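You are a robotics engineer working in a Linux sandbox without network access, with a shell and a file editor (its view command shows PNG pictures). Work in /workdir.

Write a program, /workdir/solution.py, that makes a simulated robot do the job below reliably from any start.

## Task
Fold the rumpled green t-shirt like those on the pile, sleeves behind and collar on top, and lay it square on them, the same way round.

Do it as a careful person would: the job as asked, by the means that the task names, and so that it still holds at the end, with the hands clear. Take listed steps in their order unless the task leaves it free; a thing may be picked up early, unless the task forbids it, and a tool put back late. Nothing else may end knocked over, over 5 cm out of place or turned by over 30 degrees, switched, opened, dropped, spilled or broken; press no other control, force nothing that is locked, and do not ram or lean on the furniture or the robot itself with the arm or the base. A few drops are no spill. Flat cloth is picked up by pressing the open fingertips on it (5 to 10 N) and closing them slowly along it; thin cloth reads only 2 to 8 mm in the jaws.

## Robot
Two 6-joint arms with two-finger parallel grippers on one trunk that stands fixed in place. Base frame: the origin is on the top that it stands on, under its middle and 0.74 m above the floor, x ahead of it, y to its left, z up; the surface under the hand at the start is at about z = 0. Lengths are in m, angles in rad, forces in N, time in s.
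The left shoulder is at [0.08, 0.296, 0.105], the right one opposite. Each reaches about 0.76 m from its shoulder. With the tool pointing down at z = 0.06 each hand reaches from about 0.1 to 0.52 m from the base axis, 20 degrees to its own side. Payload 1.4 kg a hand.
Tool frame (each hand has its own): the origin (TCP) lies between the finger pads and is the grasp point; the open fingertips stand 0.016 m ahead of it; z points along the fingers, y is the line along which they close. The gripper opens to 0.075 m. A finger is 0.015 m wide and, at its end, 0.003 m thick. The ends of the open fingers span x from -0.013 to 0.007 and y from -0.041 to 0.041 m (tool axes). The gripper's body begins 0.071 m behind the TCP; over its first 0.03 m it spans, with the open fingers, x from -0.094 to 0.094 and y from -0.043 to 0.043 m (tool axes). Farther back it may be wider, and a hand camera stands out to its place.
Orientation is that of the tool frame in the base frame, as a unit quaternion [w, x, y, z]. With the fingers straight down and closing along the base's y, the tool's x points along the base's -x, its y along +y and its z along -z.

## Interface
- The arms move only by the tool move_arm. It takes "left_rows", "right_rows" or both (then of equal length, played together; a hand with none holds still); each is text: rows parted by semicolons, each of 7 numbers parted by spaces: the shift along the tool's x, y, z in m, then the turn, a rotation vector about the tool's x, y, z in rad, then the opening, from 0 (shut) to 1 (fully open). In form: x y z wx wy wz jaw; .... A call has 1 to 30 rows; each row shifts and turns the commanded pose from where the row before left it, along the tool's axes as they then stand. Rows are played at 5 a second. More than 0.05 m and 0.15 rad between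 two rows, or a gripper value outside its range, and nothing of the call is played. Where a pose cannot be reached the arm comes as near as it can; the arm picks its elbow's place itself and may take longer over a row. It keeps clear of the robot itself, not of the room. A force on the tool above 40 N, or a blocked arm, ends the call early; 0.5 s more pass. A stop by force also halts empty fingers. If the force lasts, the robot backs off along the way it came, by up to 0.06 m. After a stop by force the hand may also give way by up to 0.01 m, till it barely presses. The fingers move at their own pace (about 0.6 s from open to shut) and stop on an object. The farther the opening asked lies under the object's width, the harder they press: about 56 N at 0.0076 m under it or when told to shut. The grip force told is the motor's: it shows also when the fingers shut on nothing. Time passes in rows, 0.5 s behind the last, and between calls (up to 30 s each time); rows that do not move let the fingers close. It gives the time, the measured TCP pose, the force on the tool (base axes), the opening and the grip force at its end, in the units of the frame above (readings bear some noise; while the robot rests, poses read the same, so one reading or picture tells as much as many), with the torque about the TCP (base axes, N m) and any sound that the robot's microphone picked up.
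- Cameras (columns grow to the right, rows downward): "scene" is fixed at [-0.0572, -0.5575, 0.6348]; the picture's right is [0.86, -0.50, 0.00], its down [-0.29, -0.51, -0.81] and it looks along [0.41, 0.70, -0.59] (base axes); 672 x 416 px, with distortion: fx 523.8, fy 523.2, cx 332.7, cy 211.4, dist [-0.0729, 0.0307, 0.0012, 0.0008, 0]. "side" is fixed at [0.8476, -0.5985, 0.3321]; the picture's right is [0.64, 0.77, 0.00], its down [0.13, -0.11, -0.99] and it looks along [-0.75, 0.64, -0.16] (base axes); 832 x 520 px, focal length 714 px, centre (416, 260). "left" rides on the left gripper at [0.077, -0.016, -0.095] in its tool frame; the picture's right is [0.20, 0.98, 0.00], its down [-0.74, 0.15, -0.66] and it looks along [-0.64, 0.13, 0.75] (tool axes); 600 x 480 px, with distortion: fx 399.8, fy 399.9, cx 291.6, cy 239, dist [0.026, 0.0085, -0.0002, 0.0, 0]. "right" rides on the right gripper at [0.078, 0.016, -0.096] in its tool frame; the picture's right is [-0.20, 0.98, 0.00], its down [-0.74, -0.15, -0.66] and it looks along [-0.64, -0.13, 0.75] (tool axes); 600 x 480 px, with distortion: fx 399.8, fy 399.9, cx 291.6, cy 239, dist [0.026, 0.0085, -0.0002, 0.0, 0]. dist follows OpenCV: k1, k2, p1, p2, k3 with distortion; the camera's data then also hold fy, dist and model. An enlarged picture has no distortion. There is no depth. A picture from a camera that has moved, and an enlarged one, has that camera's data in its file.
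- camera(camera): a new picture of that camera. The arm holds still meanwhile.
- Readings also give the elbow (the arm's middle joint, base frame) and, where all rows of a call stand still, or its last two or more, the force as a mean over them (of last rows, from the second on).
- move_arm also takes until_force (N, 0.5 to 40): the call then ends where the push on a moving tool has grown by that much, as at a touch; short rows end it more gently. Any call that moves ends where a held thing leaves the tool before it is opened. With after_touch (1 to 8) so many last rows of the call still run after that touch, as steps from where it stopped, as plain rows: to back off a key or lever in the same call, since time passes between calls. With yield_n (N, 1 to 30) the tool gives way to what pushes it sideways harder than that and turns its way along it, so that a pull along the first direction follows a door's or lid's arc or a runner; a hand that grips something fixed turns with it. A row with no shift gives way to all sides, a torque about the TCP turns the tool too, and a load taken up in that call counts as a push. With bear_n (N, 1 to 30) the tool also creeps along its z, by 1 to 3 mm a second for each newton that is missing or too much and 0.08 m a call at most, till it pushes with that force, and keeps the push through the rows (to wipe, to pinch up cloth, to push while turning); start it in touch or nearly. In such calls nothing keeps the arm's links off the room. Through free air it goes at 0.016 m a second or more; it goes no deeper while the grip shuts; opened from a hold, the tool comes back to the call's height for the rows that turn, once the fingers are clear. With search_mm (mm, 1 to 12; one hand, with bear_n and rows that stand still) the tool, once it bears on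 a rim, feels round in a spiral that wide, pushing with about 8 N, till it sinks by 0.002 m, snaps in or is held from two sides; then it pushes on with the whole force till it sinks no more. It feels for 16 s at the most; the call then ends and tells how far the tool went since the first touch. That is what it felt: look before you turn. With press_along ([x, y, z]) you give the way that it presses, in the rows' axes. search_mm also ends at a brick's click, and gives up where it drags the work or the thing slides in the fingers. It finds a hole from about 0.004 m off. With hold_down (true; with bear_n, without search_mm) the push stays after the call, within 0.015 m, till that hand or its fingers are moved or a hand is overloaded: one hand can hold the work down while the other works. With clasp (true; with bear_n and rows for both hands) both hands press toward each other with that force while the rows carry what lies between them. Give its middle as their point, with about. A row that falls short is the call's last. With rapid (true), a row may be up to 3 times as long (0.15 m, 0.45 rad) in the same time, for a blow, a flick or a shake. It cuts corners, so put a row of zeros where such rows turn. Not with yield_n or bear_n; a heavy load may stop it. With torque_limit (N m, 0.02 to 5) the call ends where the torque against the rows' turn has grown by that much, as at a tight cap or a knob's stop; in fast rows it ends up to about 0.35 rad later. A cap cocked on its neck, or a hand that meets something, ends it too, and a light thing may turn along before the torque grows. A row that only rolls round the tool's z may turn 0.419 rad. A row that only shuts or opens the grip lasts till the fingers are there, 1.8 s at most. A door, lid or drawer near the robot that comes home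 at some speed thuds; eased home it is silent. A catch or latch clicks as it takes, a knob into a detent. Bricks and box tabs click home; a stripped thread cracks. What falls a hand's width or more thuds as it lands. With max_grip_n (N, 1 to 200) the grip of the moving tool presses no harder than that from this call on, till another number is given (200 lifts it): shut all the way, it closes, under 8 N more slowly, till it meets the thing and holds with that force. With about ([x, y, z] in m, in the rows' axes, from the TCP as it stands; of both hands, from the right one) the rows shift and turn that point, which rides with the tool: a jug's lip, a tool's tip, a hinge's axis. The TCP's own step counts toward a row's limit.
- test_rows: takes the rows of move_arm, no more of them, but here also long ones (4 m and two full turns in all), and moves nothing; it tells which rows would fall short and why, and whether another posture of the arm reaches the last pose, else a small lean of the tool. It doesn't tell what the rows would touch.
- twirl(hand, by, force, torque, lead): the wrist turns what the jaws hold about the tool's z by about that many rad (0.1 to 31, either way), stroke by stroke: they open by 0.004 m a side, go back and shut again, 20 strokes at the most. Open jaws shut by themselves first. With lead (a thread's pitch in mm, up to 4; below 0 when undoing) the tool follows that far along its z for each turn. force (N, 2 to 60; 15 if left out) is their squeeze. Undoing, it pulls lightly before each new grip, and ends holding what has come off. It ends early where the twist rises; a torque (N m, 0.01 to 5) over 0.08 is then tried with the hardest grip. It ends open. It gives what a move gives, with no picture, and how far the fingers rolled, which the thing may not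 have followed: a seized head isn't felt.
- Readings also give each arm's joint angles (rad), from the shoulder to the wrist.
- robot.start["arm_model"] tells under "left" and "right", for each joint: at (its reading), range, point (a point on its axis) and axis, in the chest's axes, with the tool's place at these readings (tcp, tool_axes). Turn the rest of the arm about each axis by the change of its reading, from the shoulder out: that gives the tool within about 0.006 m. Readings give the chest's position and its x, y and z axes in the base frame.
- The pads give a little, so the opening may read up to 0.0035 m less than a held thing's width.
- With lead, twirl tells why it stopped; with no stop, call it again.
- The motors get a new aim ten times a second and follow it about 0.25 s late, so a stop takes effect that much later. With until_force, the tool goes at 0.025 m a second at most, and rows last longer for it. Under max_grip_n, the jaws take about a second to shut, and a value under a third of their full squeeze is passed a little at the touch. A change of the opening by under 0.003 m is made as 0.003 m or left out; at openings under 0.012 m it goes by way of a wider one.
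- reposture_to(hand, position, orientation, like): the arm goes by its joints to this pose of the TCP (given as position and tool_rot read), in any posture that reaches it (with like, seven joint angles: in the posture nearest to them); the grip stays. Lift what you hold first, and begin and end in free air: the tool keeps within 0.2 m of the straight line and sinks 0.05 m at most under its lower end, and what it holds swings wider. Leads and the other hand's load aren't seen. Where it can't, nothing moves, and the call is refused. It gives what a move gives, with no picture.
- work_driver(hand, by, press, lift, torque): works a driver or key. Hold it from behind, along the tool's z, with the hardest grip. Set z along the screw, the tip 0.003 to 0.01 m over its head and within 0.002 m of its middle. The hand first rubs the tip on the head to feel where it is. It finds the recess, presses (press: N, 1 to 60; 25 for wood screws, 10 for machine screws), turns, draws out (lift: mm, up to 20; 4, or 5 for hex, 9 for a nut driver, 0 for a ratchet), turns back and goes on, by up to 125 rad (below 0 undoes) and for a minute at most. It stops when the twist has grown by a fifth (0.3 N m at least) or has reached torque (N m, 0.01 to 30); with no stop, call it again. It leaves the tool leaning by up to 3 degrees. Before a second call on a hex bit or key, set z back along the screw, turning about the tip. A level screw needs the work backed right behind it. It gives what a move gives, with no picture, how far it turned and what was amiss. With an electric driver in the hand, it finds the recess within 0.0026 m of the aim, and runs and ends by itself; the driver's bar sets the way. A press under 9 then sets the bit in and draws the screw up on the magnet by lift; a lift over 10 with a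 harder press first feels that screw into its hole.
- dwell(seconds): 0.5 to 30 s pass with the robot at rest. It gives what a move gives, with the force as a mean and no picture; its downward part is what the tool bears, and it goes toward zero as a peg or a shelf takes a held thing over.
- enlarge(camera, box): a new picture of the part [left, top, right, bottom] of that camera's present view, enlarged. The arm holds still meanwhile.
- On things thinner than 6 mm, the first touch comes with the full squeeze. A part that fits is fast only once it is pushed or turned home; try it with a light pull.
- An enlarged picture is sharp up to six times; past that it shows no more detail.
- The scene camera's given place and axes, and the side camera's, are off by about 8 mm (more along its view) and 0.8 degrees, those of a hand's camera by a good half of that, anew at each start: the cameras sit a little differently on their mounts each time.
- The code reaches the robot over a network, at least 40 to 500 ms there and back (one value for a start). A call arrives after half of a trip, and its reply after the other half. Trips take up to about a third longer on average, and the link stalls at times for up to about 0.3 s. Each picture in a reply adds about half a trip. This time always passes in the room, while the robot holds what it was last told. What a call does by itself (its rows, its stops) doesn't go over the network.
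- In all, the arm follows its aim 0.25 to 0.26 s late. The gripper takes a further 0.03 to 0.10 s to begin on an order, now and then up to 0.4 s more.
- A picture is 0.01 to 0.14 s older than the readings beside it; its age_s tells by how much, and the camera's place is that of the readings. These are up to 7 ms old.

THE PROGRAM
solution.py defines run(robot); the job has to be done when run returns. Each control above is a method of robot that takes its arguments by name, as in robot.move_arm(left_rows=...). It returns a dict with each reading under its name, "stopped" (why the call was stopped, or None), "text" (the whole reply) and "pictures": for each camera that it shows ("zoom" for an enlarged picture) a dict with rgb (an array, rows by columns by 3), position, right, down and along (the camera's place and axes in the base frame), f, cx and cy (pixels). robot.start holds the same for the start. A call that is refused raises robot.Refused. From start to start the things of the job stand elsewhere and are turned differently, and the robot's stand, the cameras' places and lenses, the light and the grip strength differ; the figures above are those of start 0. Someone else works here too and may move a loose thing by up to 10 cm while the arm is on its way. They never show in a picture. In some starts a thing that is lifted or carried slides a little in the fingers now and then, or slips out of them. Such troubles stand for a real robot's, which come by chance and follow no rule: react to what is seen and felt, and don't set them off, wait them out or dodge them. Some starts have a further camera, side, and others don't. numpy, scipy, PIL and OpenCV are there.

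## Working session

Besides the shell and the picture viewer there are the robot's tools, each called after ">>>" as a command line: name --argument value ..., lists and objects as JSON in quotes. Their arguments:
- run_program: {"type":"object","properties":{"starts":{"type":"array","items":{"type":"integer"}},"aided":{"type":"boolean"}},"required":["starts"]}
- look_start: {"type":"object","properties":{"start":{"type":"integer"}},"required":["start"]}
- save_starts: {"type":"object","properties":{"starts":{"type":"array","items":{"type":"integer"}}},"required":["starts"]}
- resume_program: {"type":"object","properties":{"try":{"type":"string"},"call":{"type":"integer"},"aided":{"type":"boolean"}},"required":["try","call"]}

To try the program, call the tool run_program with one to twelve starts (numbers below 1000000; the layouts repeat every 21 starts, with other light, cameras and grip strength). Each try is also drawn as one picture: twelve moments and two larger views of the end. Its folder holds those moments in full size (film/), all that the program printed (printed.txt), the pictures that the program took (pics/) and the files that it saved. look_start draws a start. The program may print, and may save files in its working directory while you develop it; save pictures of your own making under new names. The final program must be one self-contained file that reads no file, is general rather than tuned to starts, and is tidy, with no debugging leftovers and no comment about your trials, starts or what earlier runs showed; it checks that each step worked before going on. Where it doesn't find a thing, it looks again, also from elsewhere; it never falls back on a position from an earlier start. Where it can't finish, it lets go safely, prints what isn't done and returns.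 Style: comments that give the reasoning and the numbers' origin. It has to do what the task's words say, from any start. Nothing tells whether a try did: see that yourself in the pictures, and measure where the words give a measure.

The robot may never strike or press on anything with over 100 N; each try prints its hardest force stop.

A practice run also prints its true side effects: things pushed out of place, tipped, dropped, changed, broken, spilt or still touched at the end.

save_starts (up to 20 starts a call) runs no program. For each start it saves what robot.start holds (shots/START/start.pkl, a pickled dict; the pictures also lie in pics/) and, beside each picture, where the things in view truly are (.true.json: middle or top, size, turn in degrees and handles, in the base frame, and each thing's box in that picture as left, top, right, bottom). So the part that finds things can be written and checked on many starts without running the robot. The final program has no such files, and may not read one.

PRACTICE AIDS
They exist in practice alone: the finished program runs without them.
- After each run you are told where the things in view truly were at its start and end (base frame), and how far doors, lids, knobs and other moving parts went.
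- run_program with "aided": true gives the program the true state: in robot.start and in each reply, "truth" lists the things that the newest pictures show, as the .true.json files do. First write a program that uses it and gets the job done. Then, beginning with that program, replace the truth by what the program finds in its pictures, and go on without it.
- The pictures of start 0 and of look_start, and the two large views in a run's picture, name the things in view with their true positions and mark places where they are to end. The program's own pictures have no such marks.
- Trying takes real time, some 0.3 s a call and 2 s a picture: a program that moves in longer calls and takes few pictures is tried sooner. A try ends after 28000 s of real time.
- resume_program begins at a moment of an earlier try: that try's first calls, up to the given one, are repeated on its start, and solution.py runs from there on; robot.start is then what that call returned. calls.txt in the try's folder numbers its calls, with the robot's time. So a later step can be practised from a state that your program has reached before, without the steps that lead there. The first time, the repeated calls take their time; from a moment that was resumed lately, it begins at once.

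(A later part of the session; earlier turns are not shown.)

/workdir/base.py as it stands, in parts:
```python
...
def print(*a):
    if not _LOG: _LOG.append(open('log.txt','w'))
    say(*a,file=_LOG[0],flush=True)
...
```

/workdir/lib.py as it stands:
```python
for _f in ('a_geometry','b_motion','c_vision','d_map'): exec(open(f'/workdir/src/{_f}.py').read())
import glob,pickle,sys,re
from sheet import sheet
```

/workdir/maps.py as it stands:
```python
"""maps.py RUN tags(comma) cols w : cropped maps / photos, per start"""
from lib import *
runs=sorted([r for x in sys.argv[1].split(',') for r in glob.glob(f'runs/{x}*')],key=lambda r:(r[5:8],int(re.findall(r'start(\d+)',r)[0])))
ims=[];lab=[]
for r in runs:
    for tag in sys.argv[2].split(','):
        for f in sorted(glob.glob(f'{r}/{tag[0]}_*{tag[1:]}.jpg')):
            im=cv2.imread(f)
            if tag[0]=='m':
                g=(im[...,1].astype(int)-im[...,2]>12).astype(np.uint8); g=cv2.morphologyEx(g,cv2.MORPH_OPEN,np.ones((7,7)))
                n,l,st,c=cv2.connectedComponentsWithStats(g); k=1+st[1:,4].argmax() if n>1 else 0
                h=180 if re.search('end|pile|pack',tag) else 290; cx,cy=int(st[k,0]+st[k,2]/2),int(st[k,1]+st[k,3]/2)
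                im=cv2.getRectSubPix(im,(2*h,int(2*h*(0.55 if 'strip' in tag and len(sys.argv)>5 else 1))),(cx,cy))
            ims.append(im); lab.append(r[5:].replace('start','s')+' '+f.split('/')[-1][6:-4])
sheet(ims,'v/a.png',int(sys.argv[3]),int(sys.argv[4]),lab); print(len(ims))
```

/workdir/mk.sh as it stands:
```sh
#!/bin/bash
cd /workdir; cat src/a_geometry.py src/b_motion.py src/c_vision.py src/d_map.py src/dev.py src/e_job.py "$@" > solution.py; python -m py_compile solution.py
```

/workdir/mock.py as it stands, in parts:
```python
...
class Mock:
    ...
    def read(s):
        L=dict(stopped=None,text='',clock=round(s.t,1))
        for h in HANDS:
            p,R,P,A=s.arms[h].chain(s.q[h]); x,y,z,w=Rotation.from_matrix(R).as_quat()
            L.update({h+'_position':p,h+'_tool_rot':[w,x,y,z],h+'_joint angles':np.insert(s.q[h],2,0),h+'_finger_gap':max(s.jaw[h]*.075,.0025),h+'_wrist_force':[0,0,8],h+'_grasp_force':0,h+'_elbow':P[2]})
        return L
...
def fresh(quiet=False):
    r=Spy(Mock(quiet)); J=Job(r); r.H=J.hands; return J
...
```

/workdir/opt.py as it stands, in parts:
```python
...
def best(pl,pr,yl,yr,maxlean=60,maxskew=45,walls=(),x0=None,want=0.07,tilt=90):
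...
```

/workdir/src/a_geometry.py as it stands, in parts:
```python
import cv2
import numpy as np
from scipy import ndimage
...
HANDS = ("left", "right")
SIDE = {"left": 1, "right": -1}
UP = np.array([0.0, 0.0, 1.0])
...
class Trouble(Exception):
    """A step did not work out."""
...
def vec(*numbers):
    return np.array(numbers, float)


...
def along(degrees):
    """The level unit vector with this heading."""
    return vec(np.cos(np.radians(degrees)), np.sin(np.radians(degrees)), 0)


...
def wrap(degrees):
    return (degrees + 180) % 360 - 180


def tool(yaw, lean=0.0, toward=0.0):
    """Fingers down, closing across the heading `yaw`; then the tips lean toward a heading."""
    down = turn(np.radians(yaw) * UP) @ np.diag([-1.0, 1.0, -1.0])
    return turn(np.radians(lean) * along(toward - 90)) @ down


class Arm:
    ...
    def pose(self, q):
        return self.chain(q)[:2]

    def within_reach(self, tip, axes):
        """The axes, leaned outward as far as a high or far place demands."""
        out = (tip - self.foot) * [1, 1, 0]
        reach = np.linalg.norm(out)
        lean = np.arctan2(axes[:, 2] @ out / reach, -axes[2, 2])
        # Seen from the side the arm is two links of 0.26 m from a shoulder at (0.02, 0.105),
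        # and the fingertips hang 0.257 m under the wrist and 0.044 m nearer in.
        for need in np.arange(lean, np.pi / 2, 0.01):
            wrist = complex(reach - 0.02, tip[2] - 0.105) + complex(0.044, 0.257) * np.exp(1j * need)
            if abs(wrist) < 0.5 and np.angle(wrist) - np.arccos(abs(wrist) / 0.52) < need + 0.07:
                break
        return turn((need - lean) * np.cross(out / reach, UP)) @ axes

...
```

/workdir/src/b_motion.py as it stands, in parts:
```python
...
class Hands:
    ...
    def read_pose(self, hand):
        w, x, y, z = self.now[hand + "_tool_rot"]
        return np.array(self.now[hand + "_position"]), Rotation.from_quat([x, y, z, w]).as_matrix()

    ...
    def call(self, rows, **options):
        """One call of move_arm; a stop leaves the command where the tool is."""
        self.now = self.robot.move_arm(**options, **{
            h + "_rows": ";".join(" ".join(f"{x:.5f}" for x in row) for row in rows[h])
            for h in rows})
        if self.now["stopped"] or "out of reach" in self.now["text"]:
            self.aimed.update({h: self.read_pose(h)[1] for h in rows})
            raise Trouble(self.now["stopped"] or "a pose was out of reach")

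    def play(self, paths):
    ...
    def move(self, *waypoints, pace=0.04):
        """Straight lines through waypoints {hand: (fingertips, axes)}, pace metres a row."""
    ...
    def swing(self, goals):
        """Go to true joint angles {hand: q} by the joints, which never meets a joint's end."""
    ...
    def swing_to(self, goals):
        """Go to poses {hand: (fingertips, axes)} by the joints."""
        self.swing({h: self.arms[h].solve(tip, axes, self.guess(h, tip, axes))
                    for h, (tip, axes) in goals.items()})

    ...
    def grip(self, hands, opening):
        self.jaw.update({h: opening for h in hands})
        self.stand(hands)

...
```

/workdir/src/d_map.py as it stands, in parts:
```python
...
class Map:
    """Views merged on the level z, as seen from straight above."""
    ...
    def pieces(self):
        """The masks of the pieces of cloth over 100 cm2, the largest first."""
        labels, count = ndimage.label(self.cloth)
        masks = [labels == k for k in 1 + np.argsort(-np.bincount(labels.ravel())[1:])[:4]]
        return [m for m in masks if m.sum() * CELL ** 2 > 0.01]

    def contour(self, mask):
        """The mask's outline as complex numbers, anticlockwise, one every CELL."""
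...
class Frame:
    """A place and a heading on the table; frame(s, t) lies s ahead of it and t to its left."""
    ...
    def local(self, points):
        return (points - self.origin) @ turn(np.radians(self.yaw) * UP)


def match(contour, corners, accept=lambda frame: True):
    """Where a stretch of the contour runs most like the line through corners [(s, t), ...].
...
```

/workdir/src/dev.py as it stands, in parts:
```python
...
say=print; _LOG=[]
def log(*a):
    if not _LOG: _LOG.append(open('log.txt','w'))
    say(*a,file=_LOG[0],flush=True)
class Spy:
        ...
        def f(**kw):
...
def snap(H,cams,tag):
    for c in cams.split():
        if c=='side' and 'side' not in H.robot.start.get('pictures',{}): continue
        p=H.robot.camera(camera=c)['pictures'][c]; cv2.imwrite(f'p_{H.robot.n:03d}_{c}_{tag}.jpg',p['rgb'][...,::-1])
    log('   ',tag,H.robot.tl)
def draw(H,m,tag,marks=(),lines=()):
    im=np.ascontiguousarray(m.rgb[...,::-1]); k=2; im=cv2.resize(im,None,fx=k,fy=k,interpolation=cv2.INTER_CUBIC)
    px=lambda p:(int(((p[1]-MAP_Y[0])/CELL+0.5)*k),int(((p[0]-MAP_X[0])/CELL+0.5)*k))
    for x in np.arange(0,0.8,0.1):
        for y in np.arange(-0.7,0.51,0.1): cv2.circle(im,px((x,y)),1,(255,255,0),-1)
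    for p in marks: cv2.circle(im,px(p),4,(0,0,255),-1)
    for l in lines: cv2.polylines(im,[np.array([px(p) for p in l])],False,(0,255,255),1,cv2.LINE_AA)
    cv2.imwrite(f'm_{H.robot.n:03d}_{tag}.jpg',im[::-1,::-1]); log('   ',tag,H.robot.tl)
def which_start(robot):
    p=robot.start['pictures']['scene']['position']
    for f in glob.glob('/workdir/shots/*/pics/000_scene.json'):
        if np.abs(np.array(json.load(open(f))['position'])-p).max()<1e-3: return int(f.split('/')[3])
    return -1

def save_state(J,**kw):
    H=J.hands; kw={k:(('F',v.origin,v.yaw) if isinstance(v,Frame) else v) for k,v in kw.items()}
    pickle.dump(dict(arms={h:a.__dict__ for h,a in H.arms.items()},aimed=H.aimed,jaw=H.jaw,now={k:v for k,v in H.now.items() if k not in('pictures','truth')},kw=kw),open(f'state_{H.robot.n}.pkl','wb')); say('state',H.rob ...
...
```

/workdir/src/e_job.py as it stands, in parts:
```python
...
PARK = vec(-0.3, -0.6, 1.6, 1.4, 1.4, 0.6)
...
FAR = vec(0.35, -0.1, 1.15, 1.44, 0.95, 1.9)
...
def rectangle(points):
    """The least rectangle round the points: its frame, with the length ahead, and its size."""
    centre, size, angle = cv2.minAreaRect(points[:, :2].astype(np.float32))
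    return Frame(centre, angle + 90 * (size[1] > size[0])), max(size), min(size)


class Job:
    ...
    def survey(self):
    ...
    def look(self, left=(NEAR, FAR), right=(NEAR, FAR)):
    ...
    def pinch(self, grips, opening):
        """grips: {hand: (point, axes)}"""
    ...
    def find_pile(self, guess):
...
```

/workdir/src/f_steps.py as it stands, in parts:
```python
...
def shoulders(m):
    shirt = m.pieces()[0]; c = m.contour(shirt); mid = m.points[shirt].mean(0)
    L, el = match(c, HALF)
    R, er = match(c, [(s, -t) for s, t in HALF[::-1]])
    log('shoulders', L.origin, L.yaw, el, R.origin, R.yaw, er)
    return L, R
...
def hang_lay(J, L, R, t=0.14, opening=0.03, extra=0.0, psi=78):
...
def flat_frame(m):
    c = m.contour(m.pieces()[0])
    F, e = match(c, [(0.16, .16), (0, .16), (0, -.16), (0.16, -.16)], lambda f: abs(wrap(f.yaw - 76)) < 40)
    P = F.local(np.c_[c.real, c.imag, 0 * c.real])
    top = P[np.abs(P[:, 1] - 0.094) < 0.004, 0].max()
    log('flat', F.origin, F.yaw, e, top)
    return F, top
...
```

```bash
cd /workdir && python - <<'EOF'
import re
s=open('src/a_geometry.py').read()
s=s.replace("abs(wrist) < 0.5 and","abs(wrist) < 0.49 and").replace("import cv2\n","import re\n\nimport cv2\n",1)
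open('src/a_geometry.py','w').write(s)
s=open('src/b_motion.py').read()
s=s.replace('''        if self.now["stopped"] or "out of reach" in self.now["text"]:
            self.aimed.update({h: self.read_pose(h)[1] for h in rows})
            raise Trouble(self.now["stopped"] or "a pose was out of reach")
''','''        short = [float(x) for x in re.findall(r"short by ([0-9.]+) m", self.now["text"])]
        if self.now["stopped"] or max(short, default=0) > 0.02:
            self.aimed.update({h: self.read_pose(h)[1] for h in rows})
            raise Trouble(self.now["stopped"] or "a pose was out of reach")
''')
open('src/b_motion.py','w').write(s)
EOF
grep -h "out of reach" runs/*/log.txt | cut -c1-330 | head -20
cat > src/g_down.py <<'EOF'

STRIP = Frame((0.325, 0.035), 88)
HW = 0.089
def lift_off(H, hands=HANDS, by=0.035):
    H.move({h: (H.pose(h)[0] + by * UP, H.pose(h)[1]) for h in hands})
def drape(J, F, top, w=0.03, S=STRIP, stretch=0.004, tstart=-0.215):
    H = J.hands
    G = {'left': F(top - 0.016, -HW), 'right': F(0.016, -HW)}
    span = np.linalg.norm(G['left'] - G['right']) + stretch
    yaw = {'left': -180, 'right': 0}
    grips = {'left': (G['left'], tool(F.yaw - 172, 15, F.yaw + 8)), 'right': (G['right'], tool(F.yaw))}
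    H.swing_to({h: (p + 0.10 * UP - 0.03 * along(45), ax) for h, (p, ax) in grips.items()})
    g = J.pinch(grips, w)
    def W(t, z, pit, aside=0):
        return {h: (S(SIDE[h] * span / 2, t, z), tool(S.yaw + yaw[h], pit, S.yaw - 90 + aside)) for h in HANDS}
    lift_off(H)
    H.move(W(-0.10, 0.15, 30, 20), W(-0.17, 0.38, 55, 15), W(tstart, 0.37, 55, 20), pace=0.04)
    te = HW + 0.012
    H.move(W(tstart, 0.335, 52, 20), W(-0.09, 0.22, 35, 10), W(te, 0.014, 38), pace=0.022)
    H.grip(HANDS, 0.25)
    back = {h: (H.pose(h)[0] - 0.035 * H.pose(h)[1][:, 2], H.pose(h)[1]) for h in HANDS}
    H.move(back, {h: (p + vec(0.03, 0, 0.09), tool(S.yaw + yaw[h], 10, S.yaw - 90)) for h, (p, _) in back.items()}, pace=0.025)
    return g
def half_frame(m):
    """the frame of the shirt with one side folded: hem middle, toward the collar"""
    piece = m.pieces()[0]; c = m.contour(piece)
    F, e = match(c, [(0.30, HW), (0, HW), (0, -0.16), (0.2, -0.16)], lambda f: abs(wrap(f.yaw - 88)) < 30)
    P = F.local(np.c_[c.real, c.imag, 0 * c.real])
    log('half', F.origin, F.yaw, e, P[:, 0].max(), P[:, 1].min())
    Q = F.local(m.points[ndimage.binary_erosion(piece, iterations=11)])
    k = np.argmin(np.hypot(Q[:, 0] - 0.325, 2 * (Q[:, 1] + 0.22)))
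    edge = np.median(P[(P[:, 0] > 0.012) & (P[:, 0] < 0.05) & (P[:, 1] < -0.05), 1])
    return F, Q[k, :2], edge
def side_flip(J, F, sleeve, edge, w=0.03, mode='s', over=0.0):
    H = J.hands
    hem = (0.026, edge + 0.011) if mode == 's' else (0.016, edge + w / 2 + 0.005)
    at = {'left': sleeve, 'right': hem}
    yaw = {'left': F.yaw - 150, 'right': F.yaw - 90 if mode == 's' else F.yaw}
    grips = {'left': (F(*sleeve), tool(yaw['left'], 20, yaw['left'])), 'right': (F(*hem), tool(yaw['right']))}
    H.swing_to({h: (p + 0.10 * UP - 0.03 * along(45), ax) for h, (p, ax) in grips.items()})
    g = J.pinch(grips, w)
    d = {'left': -sleeve[1] - HW - w / 2, 'right': -hem[1] - HW - (w / 2 if mode != 's' else 0.004)}
    lift_off(H, by=0.03)
    def W(f, hz, pit):
        return {h: (F(at[h][0], -HW + f * (d[h] - 0.008 + over), 0.018 + hz * d[h]), tool(yaw[h], pit, F.yaw - 90)) for h in HANDS}
    H.move(W(-0.6, 0.55, 20), W(0, 0.7, 20), W(0.6, 0.45, 28), W(1, 0.0, 35), pace=0.02)
    H.grip(HANDS, 0.25)
    H.move({h: (H.pose(h)[0] - 0.04 * H.pose(h)[1][:, 2], H.pose(h)[1]) for h in HANDS}, {h: (H.pose(h)[0] + 0.11 * UP, tool(yaw[h])) for h in HANDS}, pace=0.025)
    return g
def back_frame(m):
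    """hem middle of the face-down strip, its length to the shoulder corners, widths"""
    c = m.contour(m.pieces()[0]); P = np.c_[c.real, c.imag, 0 * c.real]
    F, L, W = rectangle(P)
    if np.sin(np.radians(F.yaw)) < 0: F.yaw += 180
    Q = F.local(P); ss = np.linspace(-0.18, 0.16, 8)
    prof = np.array([(Q[np.abs(Q[:, 0] - s) < 0.005, 1].min(), Q[np.abs(Q[:, 0] - s) < 0.005, 1].max()) for s in ss])
    k, b = np.polyfit(ss, prof.mean(1), 1)
    F = Frame(F(0, b), wrap(F.yaw + np.degrees(k))); Q = F.local(P)
    s0 = np.percentile(Q[(np.abs(Q[:, 1]) < 0.06) & (Q[:, 0] < 0), 0], 50)
    say('back', round(Q[:, 0].max() - s0, 3), round(F.yaw), (np.diff(prof)[:, 0] * 1e3).round().astype(int))
    return Frame(F(s0), F.yaw), Q[:, 0].max() - s0, prof[-2:, 1].mean() - prof[-2:, 0].mean()
def crossed(S, s, hw, z, a=0.0):
    y = S(s)[1]; f = lambda *v: np.interp(y, [-0.05, 0.2], v)
    return {'left': (S(s, -hw, z), tool(-84, f(18, 17) + 70 * z, f(-100, -84))), 'right': (S(s, hw, z), tool(50, 30 + f(0, 80) * z, f(40, 50)))}
def collar_flip(J, S, top, width, w=0.04, back=0.045, path=((0.04, 0.12), (0.11, 0.2), (0.21, 0.12), (0.30, 0.022))):
    H = J.hands; s = top - back; hw = width / 2 - w / 2 - 0.004
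    grips = crossed(S, s, hw, 0)
    H.swing_to({'left': (grips['left'][0] + 0.10 * UP - 0.02 * along(45), grips['left'][1]), 'right': (grips['right'][0] + 0.08 * UP - 0.12 * along(80), grips['right'][1])})
    g = J.pinch(grips, w)
    lift_off(H)
    H.move(*[crossed(S, s - x, hw + 0.002, z) for x, z in path[:2]], pace=0.022); snap(H, 'scene side', 'flip')
    H.move(*[crossed(S, s - x, hw + 0.002, z) for x, z in path[2:]], pace=0.022)
    H.grip(HANDS, 0.3)
    H.move({h: (H.pose(h)[0] + 0.04 * UP, H.pose(h)[1]) for h in HANDS}, crossed(S, s - path[-1][0], hw + 0.015, 0.12), pace=0.025)
    p, R = H.pose('right'); H.move({'right': (p + 0.12 * along(-100), R)})
    return g
def packet_frame(m, yaw):
    c = m.contour(m.pieces()[0]); P = np.c_[c.real, c.imag, 0 * c.real]
    F, e = match(c, [(0.14, .092), (0, .092), (0, -.092), (0.14, -.092)], lambda f: abs(wrap(f.yaw - yaw)) < 40)
    Q = F.local(P)
    prof = np.array([(Q[np.abs(Q[:, 0] - s) < 0.005, 1].min(), Q[np.abs(Q[:, 0] - s) < 0.005, 1].max()) for s in (0.03, 0.07, 0.11, 0.15)])
    say('packet', round(Q[:, 0].max(), 3), round(F.yaw), (np.diff(prof)[:, 0] * 1e3).round().astype(int), F.origin.round(3))
    return Frame(F(0, prof[-1].mean()), F.yaw), Q[:, 0].max(), np.diff(prof[-1])[0]
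EOF
cat > src/x20.py <<'EOF'
def run(robot):
    robot = Spy(robot); J = Job(robot); H = robot.H = J.hands; k = which_start(robot)
    try:
        views = J.survey(); m = Map(views)
        L, R = shoulders(m)
        pc = m.pieces()[1]; pile, _, _ = J.find_pile(m.points[pc].mean(0))
        H.swing({'right': PARK})
        g = hang_lay(J, L, R, extra=0.003)
        m = Map(J.look()); F, top = flat_frame(m); draw(H, m, 'flat', [F(top - 0.016, -HW), F(0.016, -HW)])
        say(g, robot.tl[-22:]); save_state(J, F=F, top=top, pile=pile)
        g = drape(J, F, top)
        m = Map(J.look()); F, sleeve, edge = half_frame(m); draw(H, m, 'half', [F(*sleeve), F(0.026, edge + 0.011)], [[F(0, -HW), F(.42, -HW)]])
        say(g, robot.tl[-22:]); save_state(J, F=F, sleeve=sleeve, edge=edge, pile=pile)
        g = side_flip(J, F, sleeve, edge, mode='st'[k % 2], over=0.008)
        m = Map(J.look(), 0.008); S, top, width = back_frame(m); draw(H, m, 'back', [S(top - 0.045)])
        say(g, robot.tl[-22:]); save_state(J, S=S, top=top, width=width, pile=pile)
        g = collar_flip(J, S, top, width)
        m = Map(J.look(), 0.012); draw(H, m, 'pack'); P, top, width = packet_frame(m, S.yaw - 180)
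        say(g, robot.tl[-22:]); save_state(J, P=P, top=top, width=width, pile=pile)
    except Trouble as e: say('TROUBLE', e); snap(H, 'scene', 'trouble')
EOF
./mk.sh src/f_steps.py src/g_down.py src/x20.py
cat > t19.py <<'EOF'
exec(open('/workdir/mock.py').read())
J=fresh(); H=J.hands; H.swing({h:PARK for h in HANDS}); H.view=lambda h:None
J.look(); print('drape'); drape(J,Frame((0.303,-0.156),78),0.40); J.look()
F=Frame(STRIP(-0.205),88)
for mode in 'st': print('side'); side_flip(J,F,(0.325,-0.21),-0.16,mode=mode); J.look()
print('collar'); collar_flip(J,F,0.43,0.18); print('look'); J.look(); print(J.hands.robot.r.worst)
EOF
python t19.py
```

```text
     >> left hand out of reach, approached as far as the arm can: row 15 (row 15: the arm would meet the robot's body; short by 0.011 m and 0.0 rad)
     >> left hand out of reach, approached as far as the arm can: row 1 (row 1: the arm would meet the robot's body; short by 0.013 m and 0.0 rad)
     >> left hand out of reach, approached as far as the arm can: row 3 (row 3: the arm would meet the robot's body; short by 0.008 m and 0.0 rad)
     >> left hand out of reach, approached as far as the arm can: row 1 (row 1: the arm would meet the robot's body; short by 0.005 m and 0.0 rad)
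     >> right hand out of reach, approached as far as the arm can: row 2 (row 2: the arm would meet the robot's body; short by 0.004 m and 0.0 rad)
     >> right hand out of reach, approached as far as the arm can: row 1 (row 1: the arm is stretched; short by 0.0 m and 0.087 rad)
     >> right hand out of reach, approached as far as the arm can: row 1 (row 1: the arm can't take that pose from this posture; short by 0.0 m and 0.07 rad)
     >> right hand out of reach, approached as far as the arm can: row 9 (row 9: joint 4 at its end (1 is at the shoulder); short by 0.02 m and 0.052 rad)
     >> right hand out of reach, approached as far as the arm can: row 17 (row 17: joint 4 at its end (1 is at the shoulder); short by 0.012 m and 0.035 rad)
     >> right hand out of reach, approached as far as the arm can: row 8 (row 8: the arm is stretched; short by 0.02 m and 0.035 rad)
     >> right hand out of reach, approached as far as the arm can: row 2 (row 2: the arm can't take that pose from this posture; short by 0.013 m and 0.07 rad)
     >> right hand out of reach, approached as far as the arm can: row 5 (row 5: the arm can't take that pose from this posture; short by 0.014 m and 0.035 rad)
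     >> left hand out of reach, approached as far as the arm can: row 20 (row 20: the arm would meet the other arm; short by 0.009 m and 0.07 rad)
     >> right hand out of reach, approached as far as the arm can: row 20 (row 20: the arm would meet the other arm; short by 0.01 m and 0.07 rad)
     >> left hand out of reach, approached as far as the arm can: row 20 (row 20: the arm would meet the other arm; short by 0.01 m and 0.07 rad)
     >> right hand out of reach, approached as far as the arm can: row 20 (row 20: the arm would meet the other arm; short by 0.007 m and 0.07 rad)
     >> left hand out of reach, approached as far as the arm can: row 19 (row 19: the arm would meet the other arm; short by 0.011 m and 0.087 rad)
     >> right hand out of reach, approached as far as the arm can: row 19 (row 19: the arm would meet the other arm; short by 0.008 m and 0.07 rad)
     >> left hand out of reach, approached as far as the arm can: row 17 (row 17: the arm would meet the other arm; short by 0.014 m and 0.035 rad)
     >> left hand out of reach, approached as far as the arm can: row 1 (row 1: the arm would meet the other arm; short by 0.008 m and 0.017 rad)
1 {'l': [243, 302, 309], 'r': [243, -301, 309]} ['w45 -0.015 lw2']
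drape
7 {'l': [470, 197, 31], 'r': [393, -159, 32]} ['w45 0.022 lcam']
8 {'l': [470, 197, 19]} ['w45 0.022 lcam']
9 {'l': [470, 197, 19]} ['w45 0.022 lcam']
10 {'r': [393, -159, 20]} ['w45 0.022 lcam']
11 {'r': [393, -159, 20]} ['w45 0.022 lcam']
12 {'l': [470, 197, 19], 'r': [393, -159, 20]} ['w45 0.022 lcam']
13 {'l': [469, 197, 55], 'r': [393, -159, 55]} ['w45 0.024 lcam']
15 {'l': [221, 225, 27], 'r': [208, -147, 27]} ['s0 -0.002 lelbow', 'self -0.002 r']
16 {'l': [221, 225, 27], 'r': [208, -147, 27]} ['s0 -0.002 lelbow', 'self -0.002 r']
17 {'l': [236, 225, 148], 'r': [223, -146, 148]} ['s0 -0.023 lelbow', 'self -0.006 l']
side
23 {'l': [536, 152, 31], 'r': [468, -149, 32]} ['w45 0.010 lbody', 'w0 0.010 lw2']
24 {'l': [536, 152, 19]} ['w45 0.010 lbody', 'w0 0.010 lw2']
25 {'l': [536, 152, 19]} ['w45 0.010 lbody', 'w0 0.010 lw2']
26 {'r': [468, -149, 20]} ['w45 0.010 lbody', 'w0 0.010 lw2']
27 {'r': [468, -149, 20]} ['w45 0.010 lbody', 'w0 0.010 lw2']
28 {'l': [536, 152, 19], 'r': [468, -149, 20]} ['w45 0.010 lbody', 'w0 0.010 lw2']
29 {'l': [536, 153, 49], 'r': [467, -149, 50]} ['w45 0.011 lbody', 'w0 0.016 lw2']
side
38 {'l': [536, 152, 31], 'r': [458, -159, 32]} ['w45 0.010 lbody', 'w0 0.010 lw2']
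39 {'l': [536, 152, 19]} ['w45 0.010 lbody', 'w0 0.010 lw2']
40 {'l': [536, 152, 19]} ['w45 0.010 lbody', 'w0 0.010 lw2']
41 {'r': [458, -159, 20]} ['w45 0.010 lbody', 'w0 0.010 lw2']
42 {'r': [458, -159, 20]} ['w45 0.010 lbody', 'w0 0.010 lw2']
43 {'l': [536, 152, 19], 'r': [458, -159, 20]} ['w45 0.010 lbody', 'w0 0.010 lw2']
44 {'l': [536, 153, 49], 'r': [458, -159, 50]} ['w45 0.011 lbody', 'w0 0.016 lw2']
collar
53 {'l': [397, 217, 31], 'r': [260, 211, 30]} ['w45 0.025 lcam']
54 {'l': [397, 217, 19]} ['w45 0.025 lcam']
55 {'l': [397, 217, 19]} ['w45 0.025 lcam']
56 {'r': [260, 211, 18]} ['w45 0.025 lcam']
57 {'r': [260, 211, 18]} ['w45 0.025 lcam']
58 {'l': [397, 217, 19], 'r': [260, 211, 18]} ['w45 0.025 lcam']
59 {'l': [397, 217, 54], 'r': [260, 211, 53]} ['w45 0.025 lcam']
64 {'r': [213, -205, 134]} ['self 0.010 r']
look
65 {'l': [243, 302, 309], 'r': [162, -143, 370]} ['self 0.006 r']
{'jump': (np.float64(-0.21534157817924837), 'r'), 'ik': (np.float64(-3.3715713253964366e-05), 'r'), 'elbow': (np.float64(0.9349680975662253), 'r'), 'arms': (np.float64(0.030259227075162855), 'fore/w2'), 'w45': (np.float64(-0.015029382934849088), 'lw2'), 's45': (np.float64(0.03960648316297976), 'lelbow'), 'w0': (np.float64(0.01039193687351906), 'lw2'), 's0': (np.float64(-0.02333109995616018), 'lelbow'), 'table': (np.float64(0.028160560328068258), 'rfinger'), 'mast': (np.float64(0.04628910484871198), 'rw2'), 'self': (np.float64(-0.006070278685389948), 'l')}
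```

```bash
cd /workdir && python - <<'EOF'
s=open('src/g_down.py').read()
s=s.replace("W(-0.09, 0.22, 35, 10), W(te, 0.014, 38)","W(-0.09, 0.22, 30, 10), W(te, 0.016, 12)")
s=s.replace("""    back = {h: (H.pose(h)[0] - 0.035 * H.pose(h)[1][:, 2], H.pose(h)[1]) for h in HANDS}
    H.move(back, {h: (p + vec(0.03, 0, 0.09), tool(S.yaw + yaw[h], 10, S.yaw - 90)) for h, (p, _) in back.items()}, pace=0.025)
""","""    H.move(W(te + 0.005, 0.05, 10), W(te - 0.03, 0.13, 5), pace=0.025)
""")
s=s.replace("'left': F.yaw - 150,","'left': F.yaw - 135,").replace("tool(yaw['left'], 20, yaw['left'])","tool(yaw['left'], 25, yaw['left'])")
s=s.replace("p, R = H.pose('right'); H.move({'right': (p + 0.12 * along(-100), R)})","p, R = H.pose('right'); H.move({'right': (p + 0.12 * along(-80) + 0.05 * UP, tool(30, 10, 40))})")
open('src/g_down.py','w').write(s)
EOF
./mk.sh src/f_steps.py src/g_down.py src/x20.py; python t19.py
```

```text
1 {'l': [243, 302, 309], 'r': [243, -301, 309]} ['w45 -0.015 lw2']
drape
7 {'l': [470, 197, 31], 'r': [393, -159, 32]} ['w45 0.022 lcam']
8 {'l': [470, 197, 19]} ['w45 0.022 lcam']
9 {'l': [470, 197, 19]} ['w45 0.022 lcam']
10 {'r': [393, -159, 20]} ['w45 0.022 lcam']
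11 {'r': [393, -159, 20]} ['w45 0.022 lcam']
12 {'l': [470, 197, 19], 'r': [393, -159, 20]} ['w45 0.022 lcam']
13 {'l': [469, 197, 55], 'r': [393, -159, 55]} ['w45 0.024 lcam']
side
23 {'l': [534, 153, 30], 'r': [468, -149, 32]} ['w45 0.024 lw2']
24 {'l': [534, 153, 19]} ['w45 0.024 lw2']
25 {'l': [534, 153, 19]} ['w45 0.024 lw2']
26 {'r': [468, -149, 20]} ['w45 0.024 lw2']
27 {'r': [468, -149, 20]} ['w45 0.024 lw2']
28 {'l': [534, 153, 19], 'r': [468, -149, 20]} ['w45 0.024 lw2']
29 {'l': [534, 153, 49], 'r': [467, -149, 50]} ['w45 0.024 lw2']
side
38 {'l': [534, 153, 31], 'r': [458, -159, 32]} ['w45 0.024 lw2']
39 {'l': [534, 153, 19]} ['w45 0.024 lw2']
40 {'l': [534, 153, 19]} ['w45 0.024 lw2']
41 {'r': [458, -159, 20]} ['w45 0.024 lw2']
42 {'r': [458, -159, 20]} ['w45 0.024 lw2']
43 {'l': [534, 153, 19], 'r': [458, -159, 20]} ['w45 0.024 lw2']
44 {'l': [534, 153, 49], 'r': [458, -159, 50]} ['w45 0.024 lw2']
collar
53 {'l': [397, 217, 31], 'r': [260, 211, 30]} ['w45 0.025 lcam']
54 {'l': [397, 217, 19]} ['w45 0.025 lcam']
55 {'l': [397, 217, 19]} ['w45 0.025 lcam']
56 {'r': [260, 211, 18]} ['w45 0.025 lcam']
57 {'r': [260, 211, 18]} ['w45 0.025 lcam']
58 {'l': [397, 217, 19], 'r': [260, 211, 18]} ['w45 0.025 lcam']
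59 {'l': [397, 217, 54], 'r': [260, 211, 53]} ['w45 0.025 lcam']
look
{'jump': (np.float64(-0.2153484951740151), 'r'), 'ik': (np.float64(-3.3628905568010455e-05), 'r'), 'elbow': (np.float64(0.9339020082878037), 'r'), 'arms': (np.float64(0.030215384554683665), 'fore/w2'), 'w45': (np.float64(-0.015029382934849088), 'lw2'), 's45': (np.float64(0.04482354687650241), 'lelbow'), 'w0': (np.float64(0.025377341618835886), 'lbody'), 's0': (np.float64(0.06144532623643866), 'lelbow'), 'table': (np.float64(0.028165034288484093), 'rfinger'), 'mast': (np.float64(0.08954837073607894), 'relbow'), 'self': (np.float64(0.025041272635100954), 'l')}
```

>>> run_program --starts '[0,9,3,4]' --aided true

```text
start 0: the program ran to its end; ended at 246 s after 126 calls; force stops 0; side effects: none; picture: runs/025_start0/film.png
truly, at the start (base frame, m): green t-shirt middle [0.252, 0.024, 0.009], its own corners (two of the hem, then the upper outer ends) [[0.054, 0.009, 0.002], [0.245, -0.136, 0.002], [0.403, -0.12, 0.002], [0.18, 0.248, 0.003]], the middle of its top edge [0.404, 0.105, 0.002], 64% lying open; folded green t-shirt middle [0.506, -0.296, 0.031], turned -44.0 degrees; folded green t-shirt middle [0.519, -0.294, 0.01], turned -46.0 degrees
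truly, at the end (base frame, m): green t-shirt middle [0.295, -0.051, 0.02], its own corners (two of the hem, then the upper outer ends) [[0.304, -0.13, 0.018], [0.293, -0.128, 0.01], [0.359, -0.088, 0.018], [0.312, -0.121, 0.046]], the middle of its top edge [0.317, -0.022, 0.038], 20% lying open; folded green t-shirt middle [0.506, -0.296, 0.031], turned -44.0 degrees; folded green t-shirt middle [0.519, -0.294, 0.01], turned -46.0 degrees
{'left': 0.0035, 'right': 0.0041} 2] open 0.96 top 0.024
state 57
{'left': 0.0024, 'right': 0.0032} 2] open 0.73 top 0.022
state 80
back 0.423 87 [147 147 148 148 149 152 156 159]
{'left': 0.0035, 'right': 0.0035} 2] open 0.47 top 0.036
state 102
packet 0.214 -132 [184 186 152  82] [ 0.567 -0.251  0.   ]
{'left': 0.003, 'right': 0.0038} 38] open 0.2 top 0.063
state 126

start 9: the program ran to its end; ended at 272 s after 126 calls; force stops 0; side effects: none; picture: runs/025_start9/film.png
truly, at the start (base frame, m): green t-shirt middle [0.221, -0.092, 0.009], its own corners (two of the hem, then the upper outer ends) [[0.087, 0.056, 0.002], [0.09, -0.184, 0.002], [0.199, -0.3, 0.002], [0.354, 0.102, 0.003]], the middle of its top edge [0.378, -0.162, 0.002], 64% lying open; folded green t-shirt middle [0.198, -0.517, 0.031], turned -89.0 degrees; folded green t-shirt middle [0.209, -0.524, 0.01], turned -91.0 degrees
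truly, at the end (base frame, m): green t-shirt middle [0.295, -0.064, 0.019], its own corners (two of the hem, then the upper outer ends) [[0.306, -0.137, 0.008], [0.282, -0.144, 0.011], [0.344, -0.116, 0.021], [0.286, -0.136, 0.041]], the middle of its top edge [0.287, -0.042, 0.042], 20% lying open; folded green t-shirt middle [0.198, -0.517, 0.031], turned -89.0 degrees; folded green t-shirt middle [0.209, -0.524, 0.01], turned -91.0 degrees
{'left': 0.0024, 'right': 0.0034}  2] open 0.89 top 0.03
state 57
{'left': 0.0034, 'right': 0.0031} 2] open 0.71 top 0.024
state 81
back 0.423 86 [144 143 147 152 154 153 155 154]
{'left': 0.0036, 'right': 0.0034} 2] open 0.45 top 0.039
state 103
packet 0.169 -111 [152 163 156 130] [0.329 0.011 0.   ]
{'left': 0.0043, 'right': 0.0041} 42] open 0.2 top 0.061
state 126

start 3: the program ran to its end; ended at 280 s after 129 calls; force stops 0; side effects: none; picture: runs/025_start3/film.png
truly, at the start (base frame, m): green t-shirt middle [0.274, -0.023, 0.009], its own corners (two of the hem, then the upper outer ends) [[0.162, 0.141, 0.002], [0.131, -0.097, 0.002], [0.224, -0.226, 0.002], [0.432, 0.151, 0.003]], the middle of its top edge [0.42, -0.115, 0.002], 64% lying open; folded green t-shirt middle [0.298, -0.417, 0.031], turned -89.0 degrees; folded green t-shirt middle [0.309, -0.424, 0.01], turned -91.0 degrees
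truly, at the end (base frame, m): green t-shirt middle [0.338, -0.039, 0.014], its own corners (two of the hem, then the upper outer ends) [[0.53, -0.041, 0.002], [0.247, -0.157, 0.008], [0.346, -0.026, 0.005], [0.442, -0.085, 0.016]], the middle of its top edge [0.298, -0.075, 0.054], 34% lying open; folded green t-shirt middle [0.298, -0.417, 0.031], turned -89.0 degrees
{'left': 0.0022, 'right': 0.0026} 2] open 0.85 top 0.037
state 59
{'left': 0.0026, 'right': 0.0022} 5] open 0.66 top 0.034
state 82
back 0.401 93 [130 217 282 265 230 190 208 200]
{'left': 0.0033, 'right': 0.0004} 5] open 0.57 top 0.062
state 104
packet 0.289 -127 [165 186 242 228] [0.443 0.05  0.   ]
{'left': 0.0026, 'right': 0.0041} 54] open 0.34 top 0.06
state 129

start 4: the program ran to its end; ended at 242 s after 126 calls; force stops 0; side effects: none; picture: runs/025_start4/film.png
truly, at the start (base frame, m): green t-shirt middle [0.243, 0.03, 0.009], its own corners (two of the hem, then the upper outer ends) [[0.047, 0.069, 0.002], [0.193, -0.122, 0.002], [0.349, -0.15, 0.002], [0.233, 0.265, 0.003]], the middle of its top edge [0.41, 0.068, 0.002], 63% lying open; folded green t-shirt middle [0.541, -0.331, 0.031], turned -44.0 degrees; folded green t-shirt middle [0.554, -0.329, 0.01], turned -46.0 degrees
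truly, at the end (base frame, m): green t-shirt middle [0.292, -0.064, 0.019], its own corners (two of the hem, then the upper outer ends) [[0.304, -0.147, 0.027], [0.272, -0.141, 0.014], [0.344, -0.119, 0.041], [0.223, -0.113, 0.017]], the middle of its top edge [0.296, -0.042, 0.041], 20% lying open; folded green t-shirt middle [0.541, -0.331, 0.031], turned -44.0 degrees; folded green t-shirt middle [0.554, -0.329, 0.01], turned -46.0 degrees
{'left': 0.003, 'right': 0.0041} 2] open 0.95 top 0.035
state 58
{'left': 0.0026, 'right': 0.0033} 2] open 0.73 top 0.025
state 80
back 0.426 87 [160 158 160 159 156 156 155 154]
{'left': 0.0033, 'right': 0.003}  2] open 0.46 top 0.04
state 102
packet 0.169 -117 [163 169 171 138] [0.344 0.004 0.   ]
{'left': 0.0048, 'right': 0.0033} 41] open 0.2 top 0.067
state 126
```

```bash
cd /workdir && python maps.py 025 mflat,mhalf,mback,mpack 4 450
```

```text
16
```

View /workdir/v/a.png

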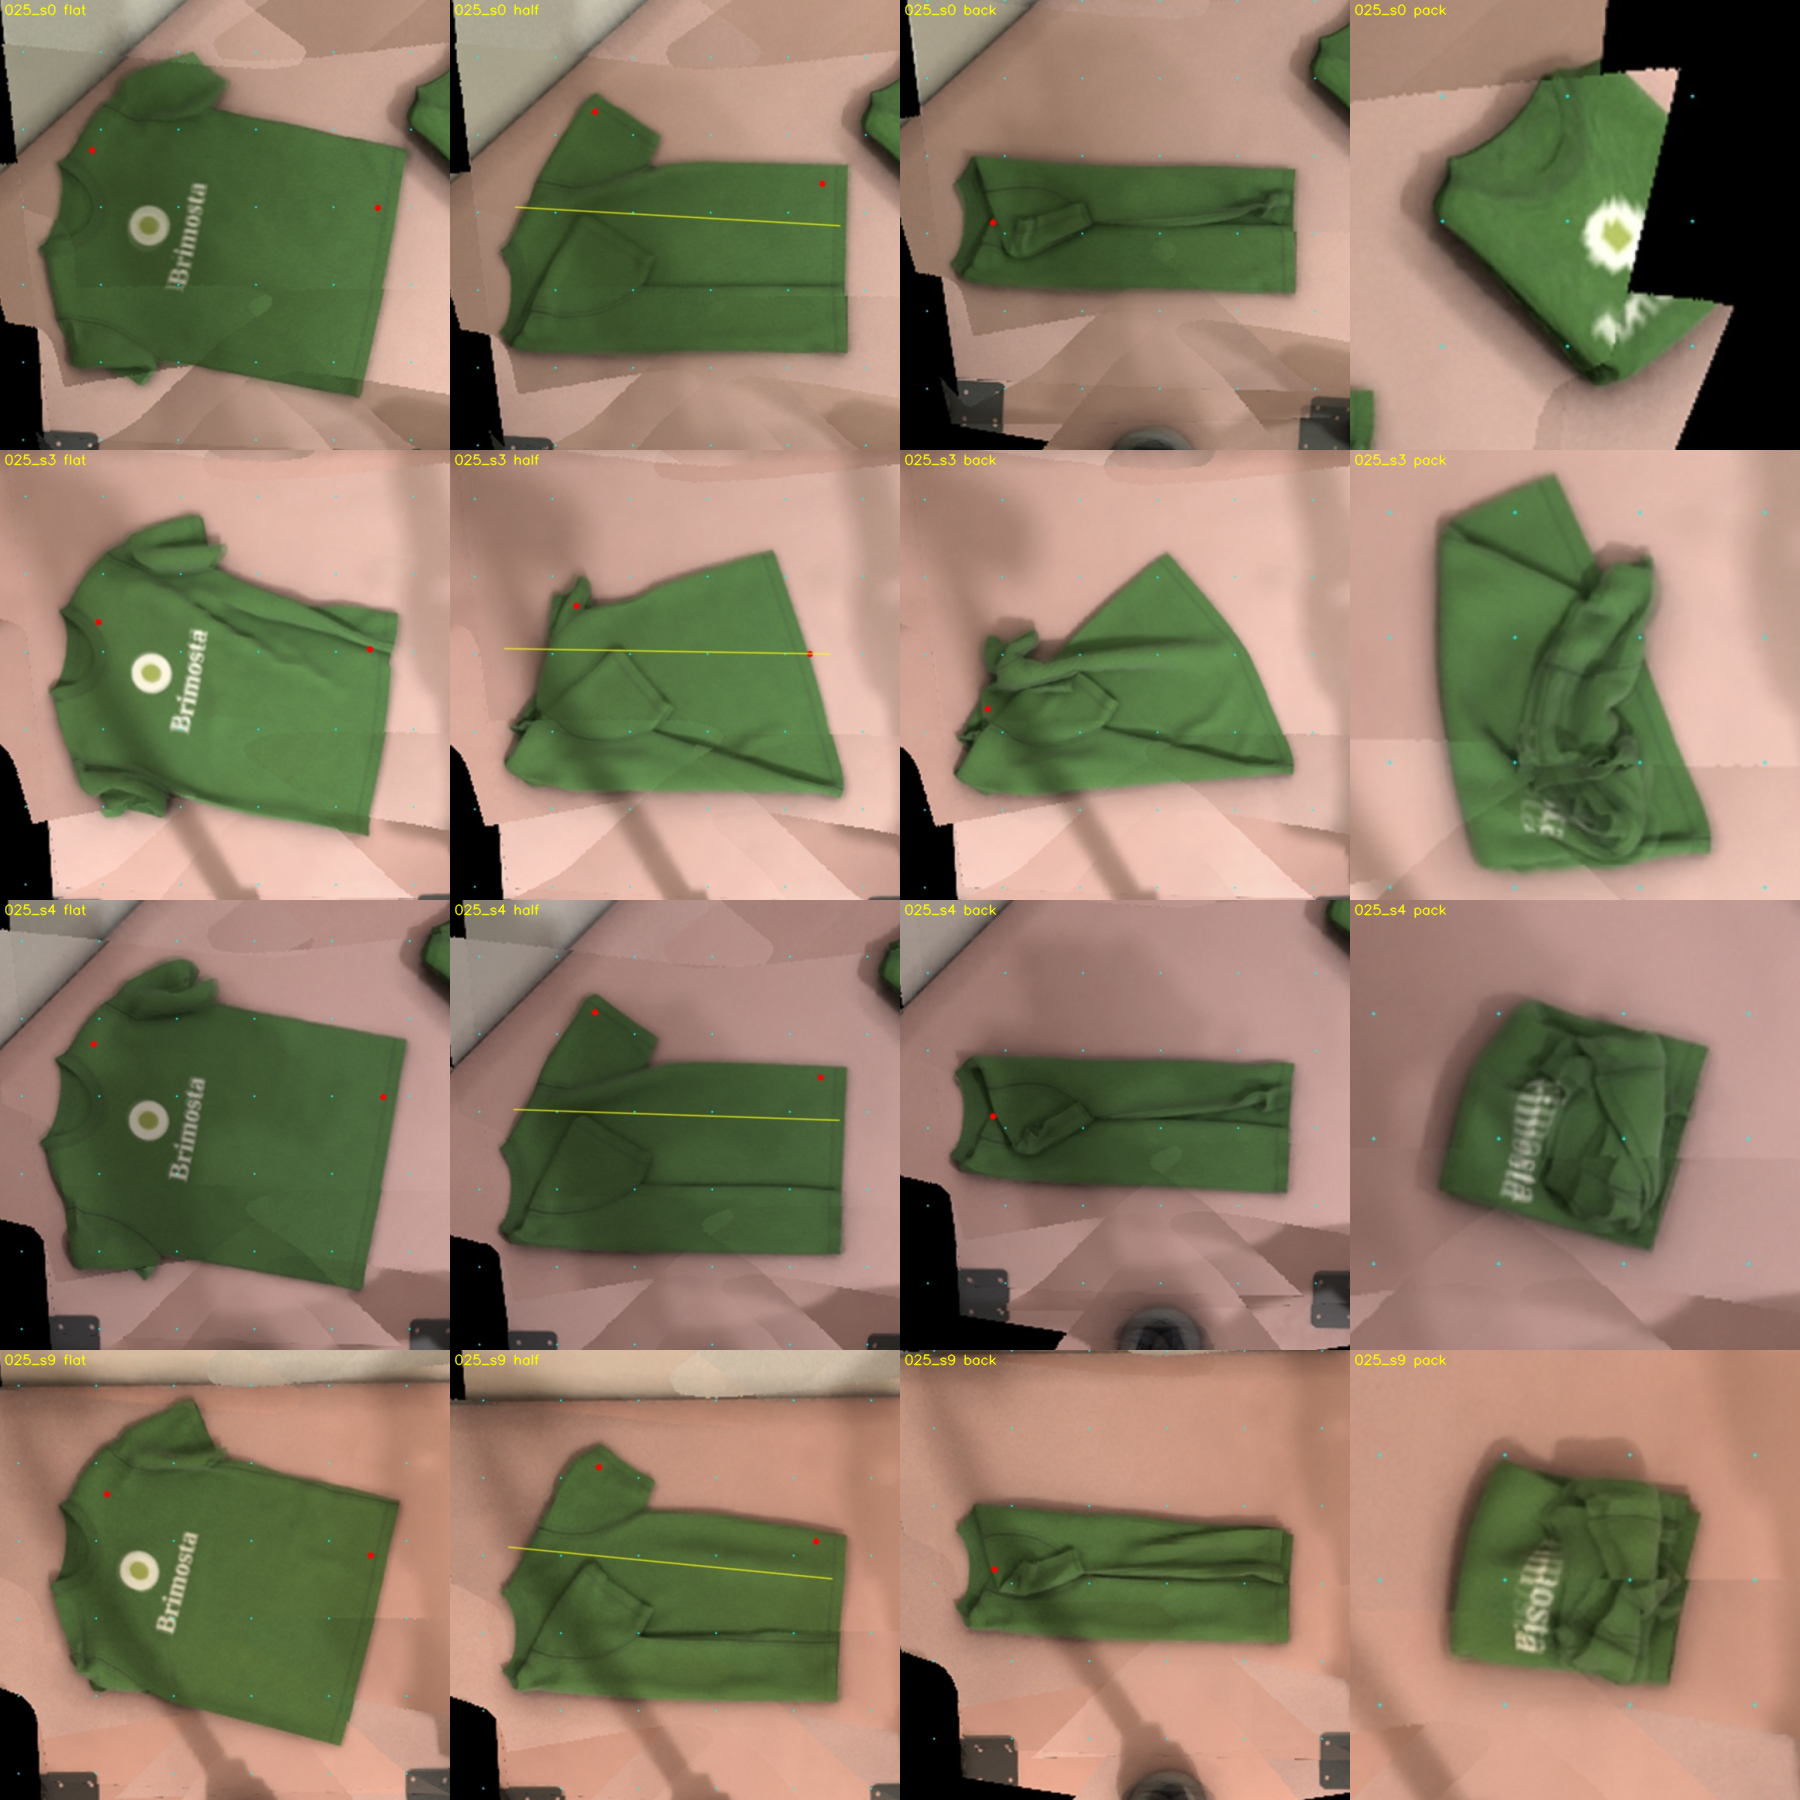

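```bash
cd /workdir
cat > t18.py <<'EOF'
exec(open('/workdir/opt.py').read())
def go(name,pts,WL,**kw):
    x=None
    for c,a,z in pts:
        P=Frame(c,a)
        x,s=best(P(0,.062,z),P(0,-.062,z),a-2,min(a+65,108),75,x0=x,walls=WL,**kw); print(name,(P(0)*1e3).round(),a,z,s)
W45=((45,.58),(135,.39)); W0=((0,.62),)
go('air',[((.32,-.03),-90,.03),((.32,0),-90,.2),((.34,-.04),-60,.26),((.36,-.08),-30,.26),((.38,-.15),0,.26)],W45,maxskew=8)
for n,c,a,W in (('P1',(.506,-.296),46,W45),('P2',(.541,-.331),46,W45),('P3',(.298,-.417),1,W0),('P4',(.248,-.467),1,W0),('P5',(.198,-.517),1,W0)):
    P=Frame(c,a); go(n,[(P(-.12),a,.24),(P(-.02),a,.15),(P(.07),a,.058)],W,maxskew=15)
EOF
python t18.py
```

```text
air [320. -30.   0.] -90 0.03 L yaw  -85 lean 21 to -123 e0 | R yaw  -30 lean 29 to   12 e0 | arms 0.065 body/body table 0.063 self 0.170 [0.195 0.175]
air [320.   0.   0.] -90 0.2 L yaw  -84 lean 35 to  -92 e0 | R yaw  -33 lean 34 to    6 e0 | arms 0.064 body/body table 0.105 self 0.160 [0.173 0.175]
air [340. -40.   0.] -60 0.26 L yaw  -54 lean 40 to  -71 e0 | R yaw   -2 lean 28 to   46 e0 | arms 0.065 body/body table 0.105 self 0.110 [0.215 0.175]
air [360. -80.   0.] -30 0.26 L yaw  -28 lean 37 to  -56 e0 | R yaw   33 lean 26 to   42 e0 | arms 0.066 body/body table 0.104 self 0.068 [0.242 0.175]
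air [ 380. -150.    0.] 0 0.26 L yaw    2 lean 39 to  -54 e0 | R yaw   65 lean 25 to   28 e0 | arms 0.067 body/body table 0.104 self 0.140 [0.269 0.175]
P1 [ 423. -382.    0.] 46 0.24 L yaw   41 lean 70 to  -74 e0 | R yaw  101 lean 27 to    6 e0 | arms 0.065 cam/fore table 0.093 self 0.217 [0.279 0.175]
P1 [ 492. -310.    0.] 46 0.15 L yaw   40 lean 51 to  -54 e0 | R yaw  110 lean 18 to   31 e0 | arms 0.065 body/body table 0.092 self 0.221 [0.278 0.175]
P1 [ 555. -246.    0.] 46 0.058 L yaw   40 lean 42 to  -40 e0 | R yaw  108 lean 18 to   50 e0 | arms 0.065 body/body table 0.087 self 0.237 [0.271 0.175]
P2 [ 458. -417.    0.] 46 0.24 L yaw   60 lean 80 to  -54 e2 | R yaw   96 lean 52 to   27 e0 | arms 0.061 cam/fore table 0.090 self 0.243 [0.28  0.175]
P2 [ 527. -345.    0.] 46 0.15 L yaw   48 lean 64 to  -49 e0 | R yaw  108 lean 21 to    4 e0 | arms 0.066 body/body table 0.090 self 0.238 [0.278 0.175]
P2 [ 590. -281.    0.] 46 0.058 L yaw   44 lean 54 to  -40 e0 | R yaw  107 lean 19 to   22 e0 | arms 0.065 body/body table 0.071 self 0.242 [0.274 0.175]
P3 [ 178. -419.    0.] 1 0.24 L yaw   -3 lean 70 to -106 e0 | R yaw   68 lean 25 to  -54 e0 | arms 0.064 body/body table 0.094 self 0.142 [0.287]
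P3 [ 278. -417.    0.] 1 0.15 L yaw   10 lean 59 to  -89 e0 | R yaw   68 lean 10 to  -30 e0 | arms 0.065 cam/upper table 0.090 self 0.173 [0.232]
P3 [ 368. -416.    0.] 1 0.058 L yaw    6 lean 57 to  -63 e0 | R yaw   66 lean  0 to   67 e0 | arms 0.067 cam/base table 0.051 self 0.199 [0.134]
P4 [ 128. -469.    0.] 1 0.24 L yaw    6 lean 76 to  -84 e2 | R yaw   51 lean 44 to  -64 e1 | arms 0.029 cam/fore table 0.097 self 0.133 [0.405]
P4 [ 228. -467.    0.] 1 0.15 L yaw   14 lean 75 to -101 e0 | R yaw   63 lean 36 to  -27 e0 | arms 0.058 body/base table 0.085 self 0.129 [0.244]
P4 [ 318. -466.    0.] 1 0.058 L yaw   11 lean 75 to  -86 e0 | R yaw   68 lean 19 to   46 e0 | arms 0.059 cam/base table 0.031 self 0.200 [0.205]
P5 [  78. -519.    0.] 1 0.24 L yaw   15 lean 83 to  -94 e5 | R yaw   45 lean 51 to -103 e3 | arms 0.014 motor/upper table 0.089 self 0.136 [0.386]
P5 [ 178. -517.    0.] 1 0.15 L yaw   19 lean 75 to  -81 e2 | R yaw   51 lean 50 to  -47 e1 | arms 0.011 body/base table 0.085 self 0.118 [0.36]
P5 [ 268. -516.    0.] 1 0.058 L yaw    7 lean 80 to  -61 e2 | R yaw   52 lean 65 to    0 e0 | arms 0.019 cam/base table 0.005 self 0.153 [0.312]
```

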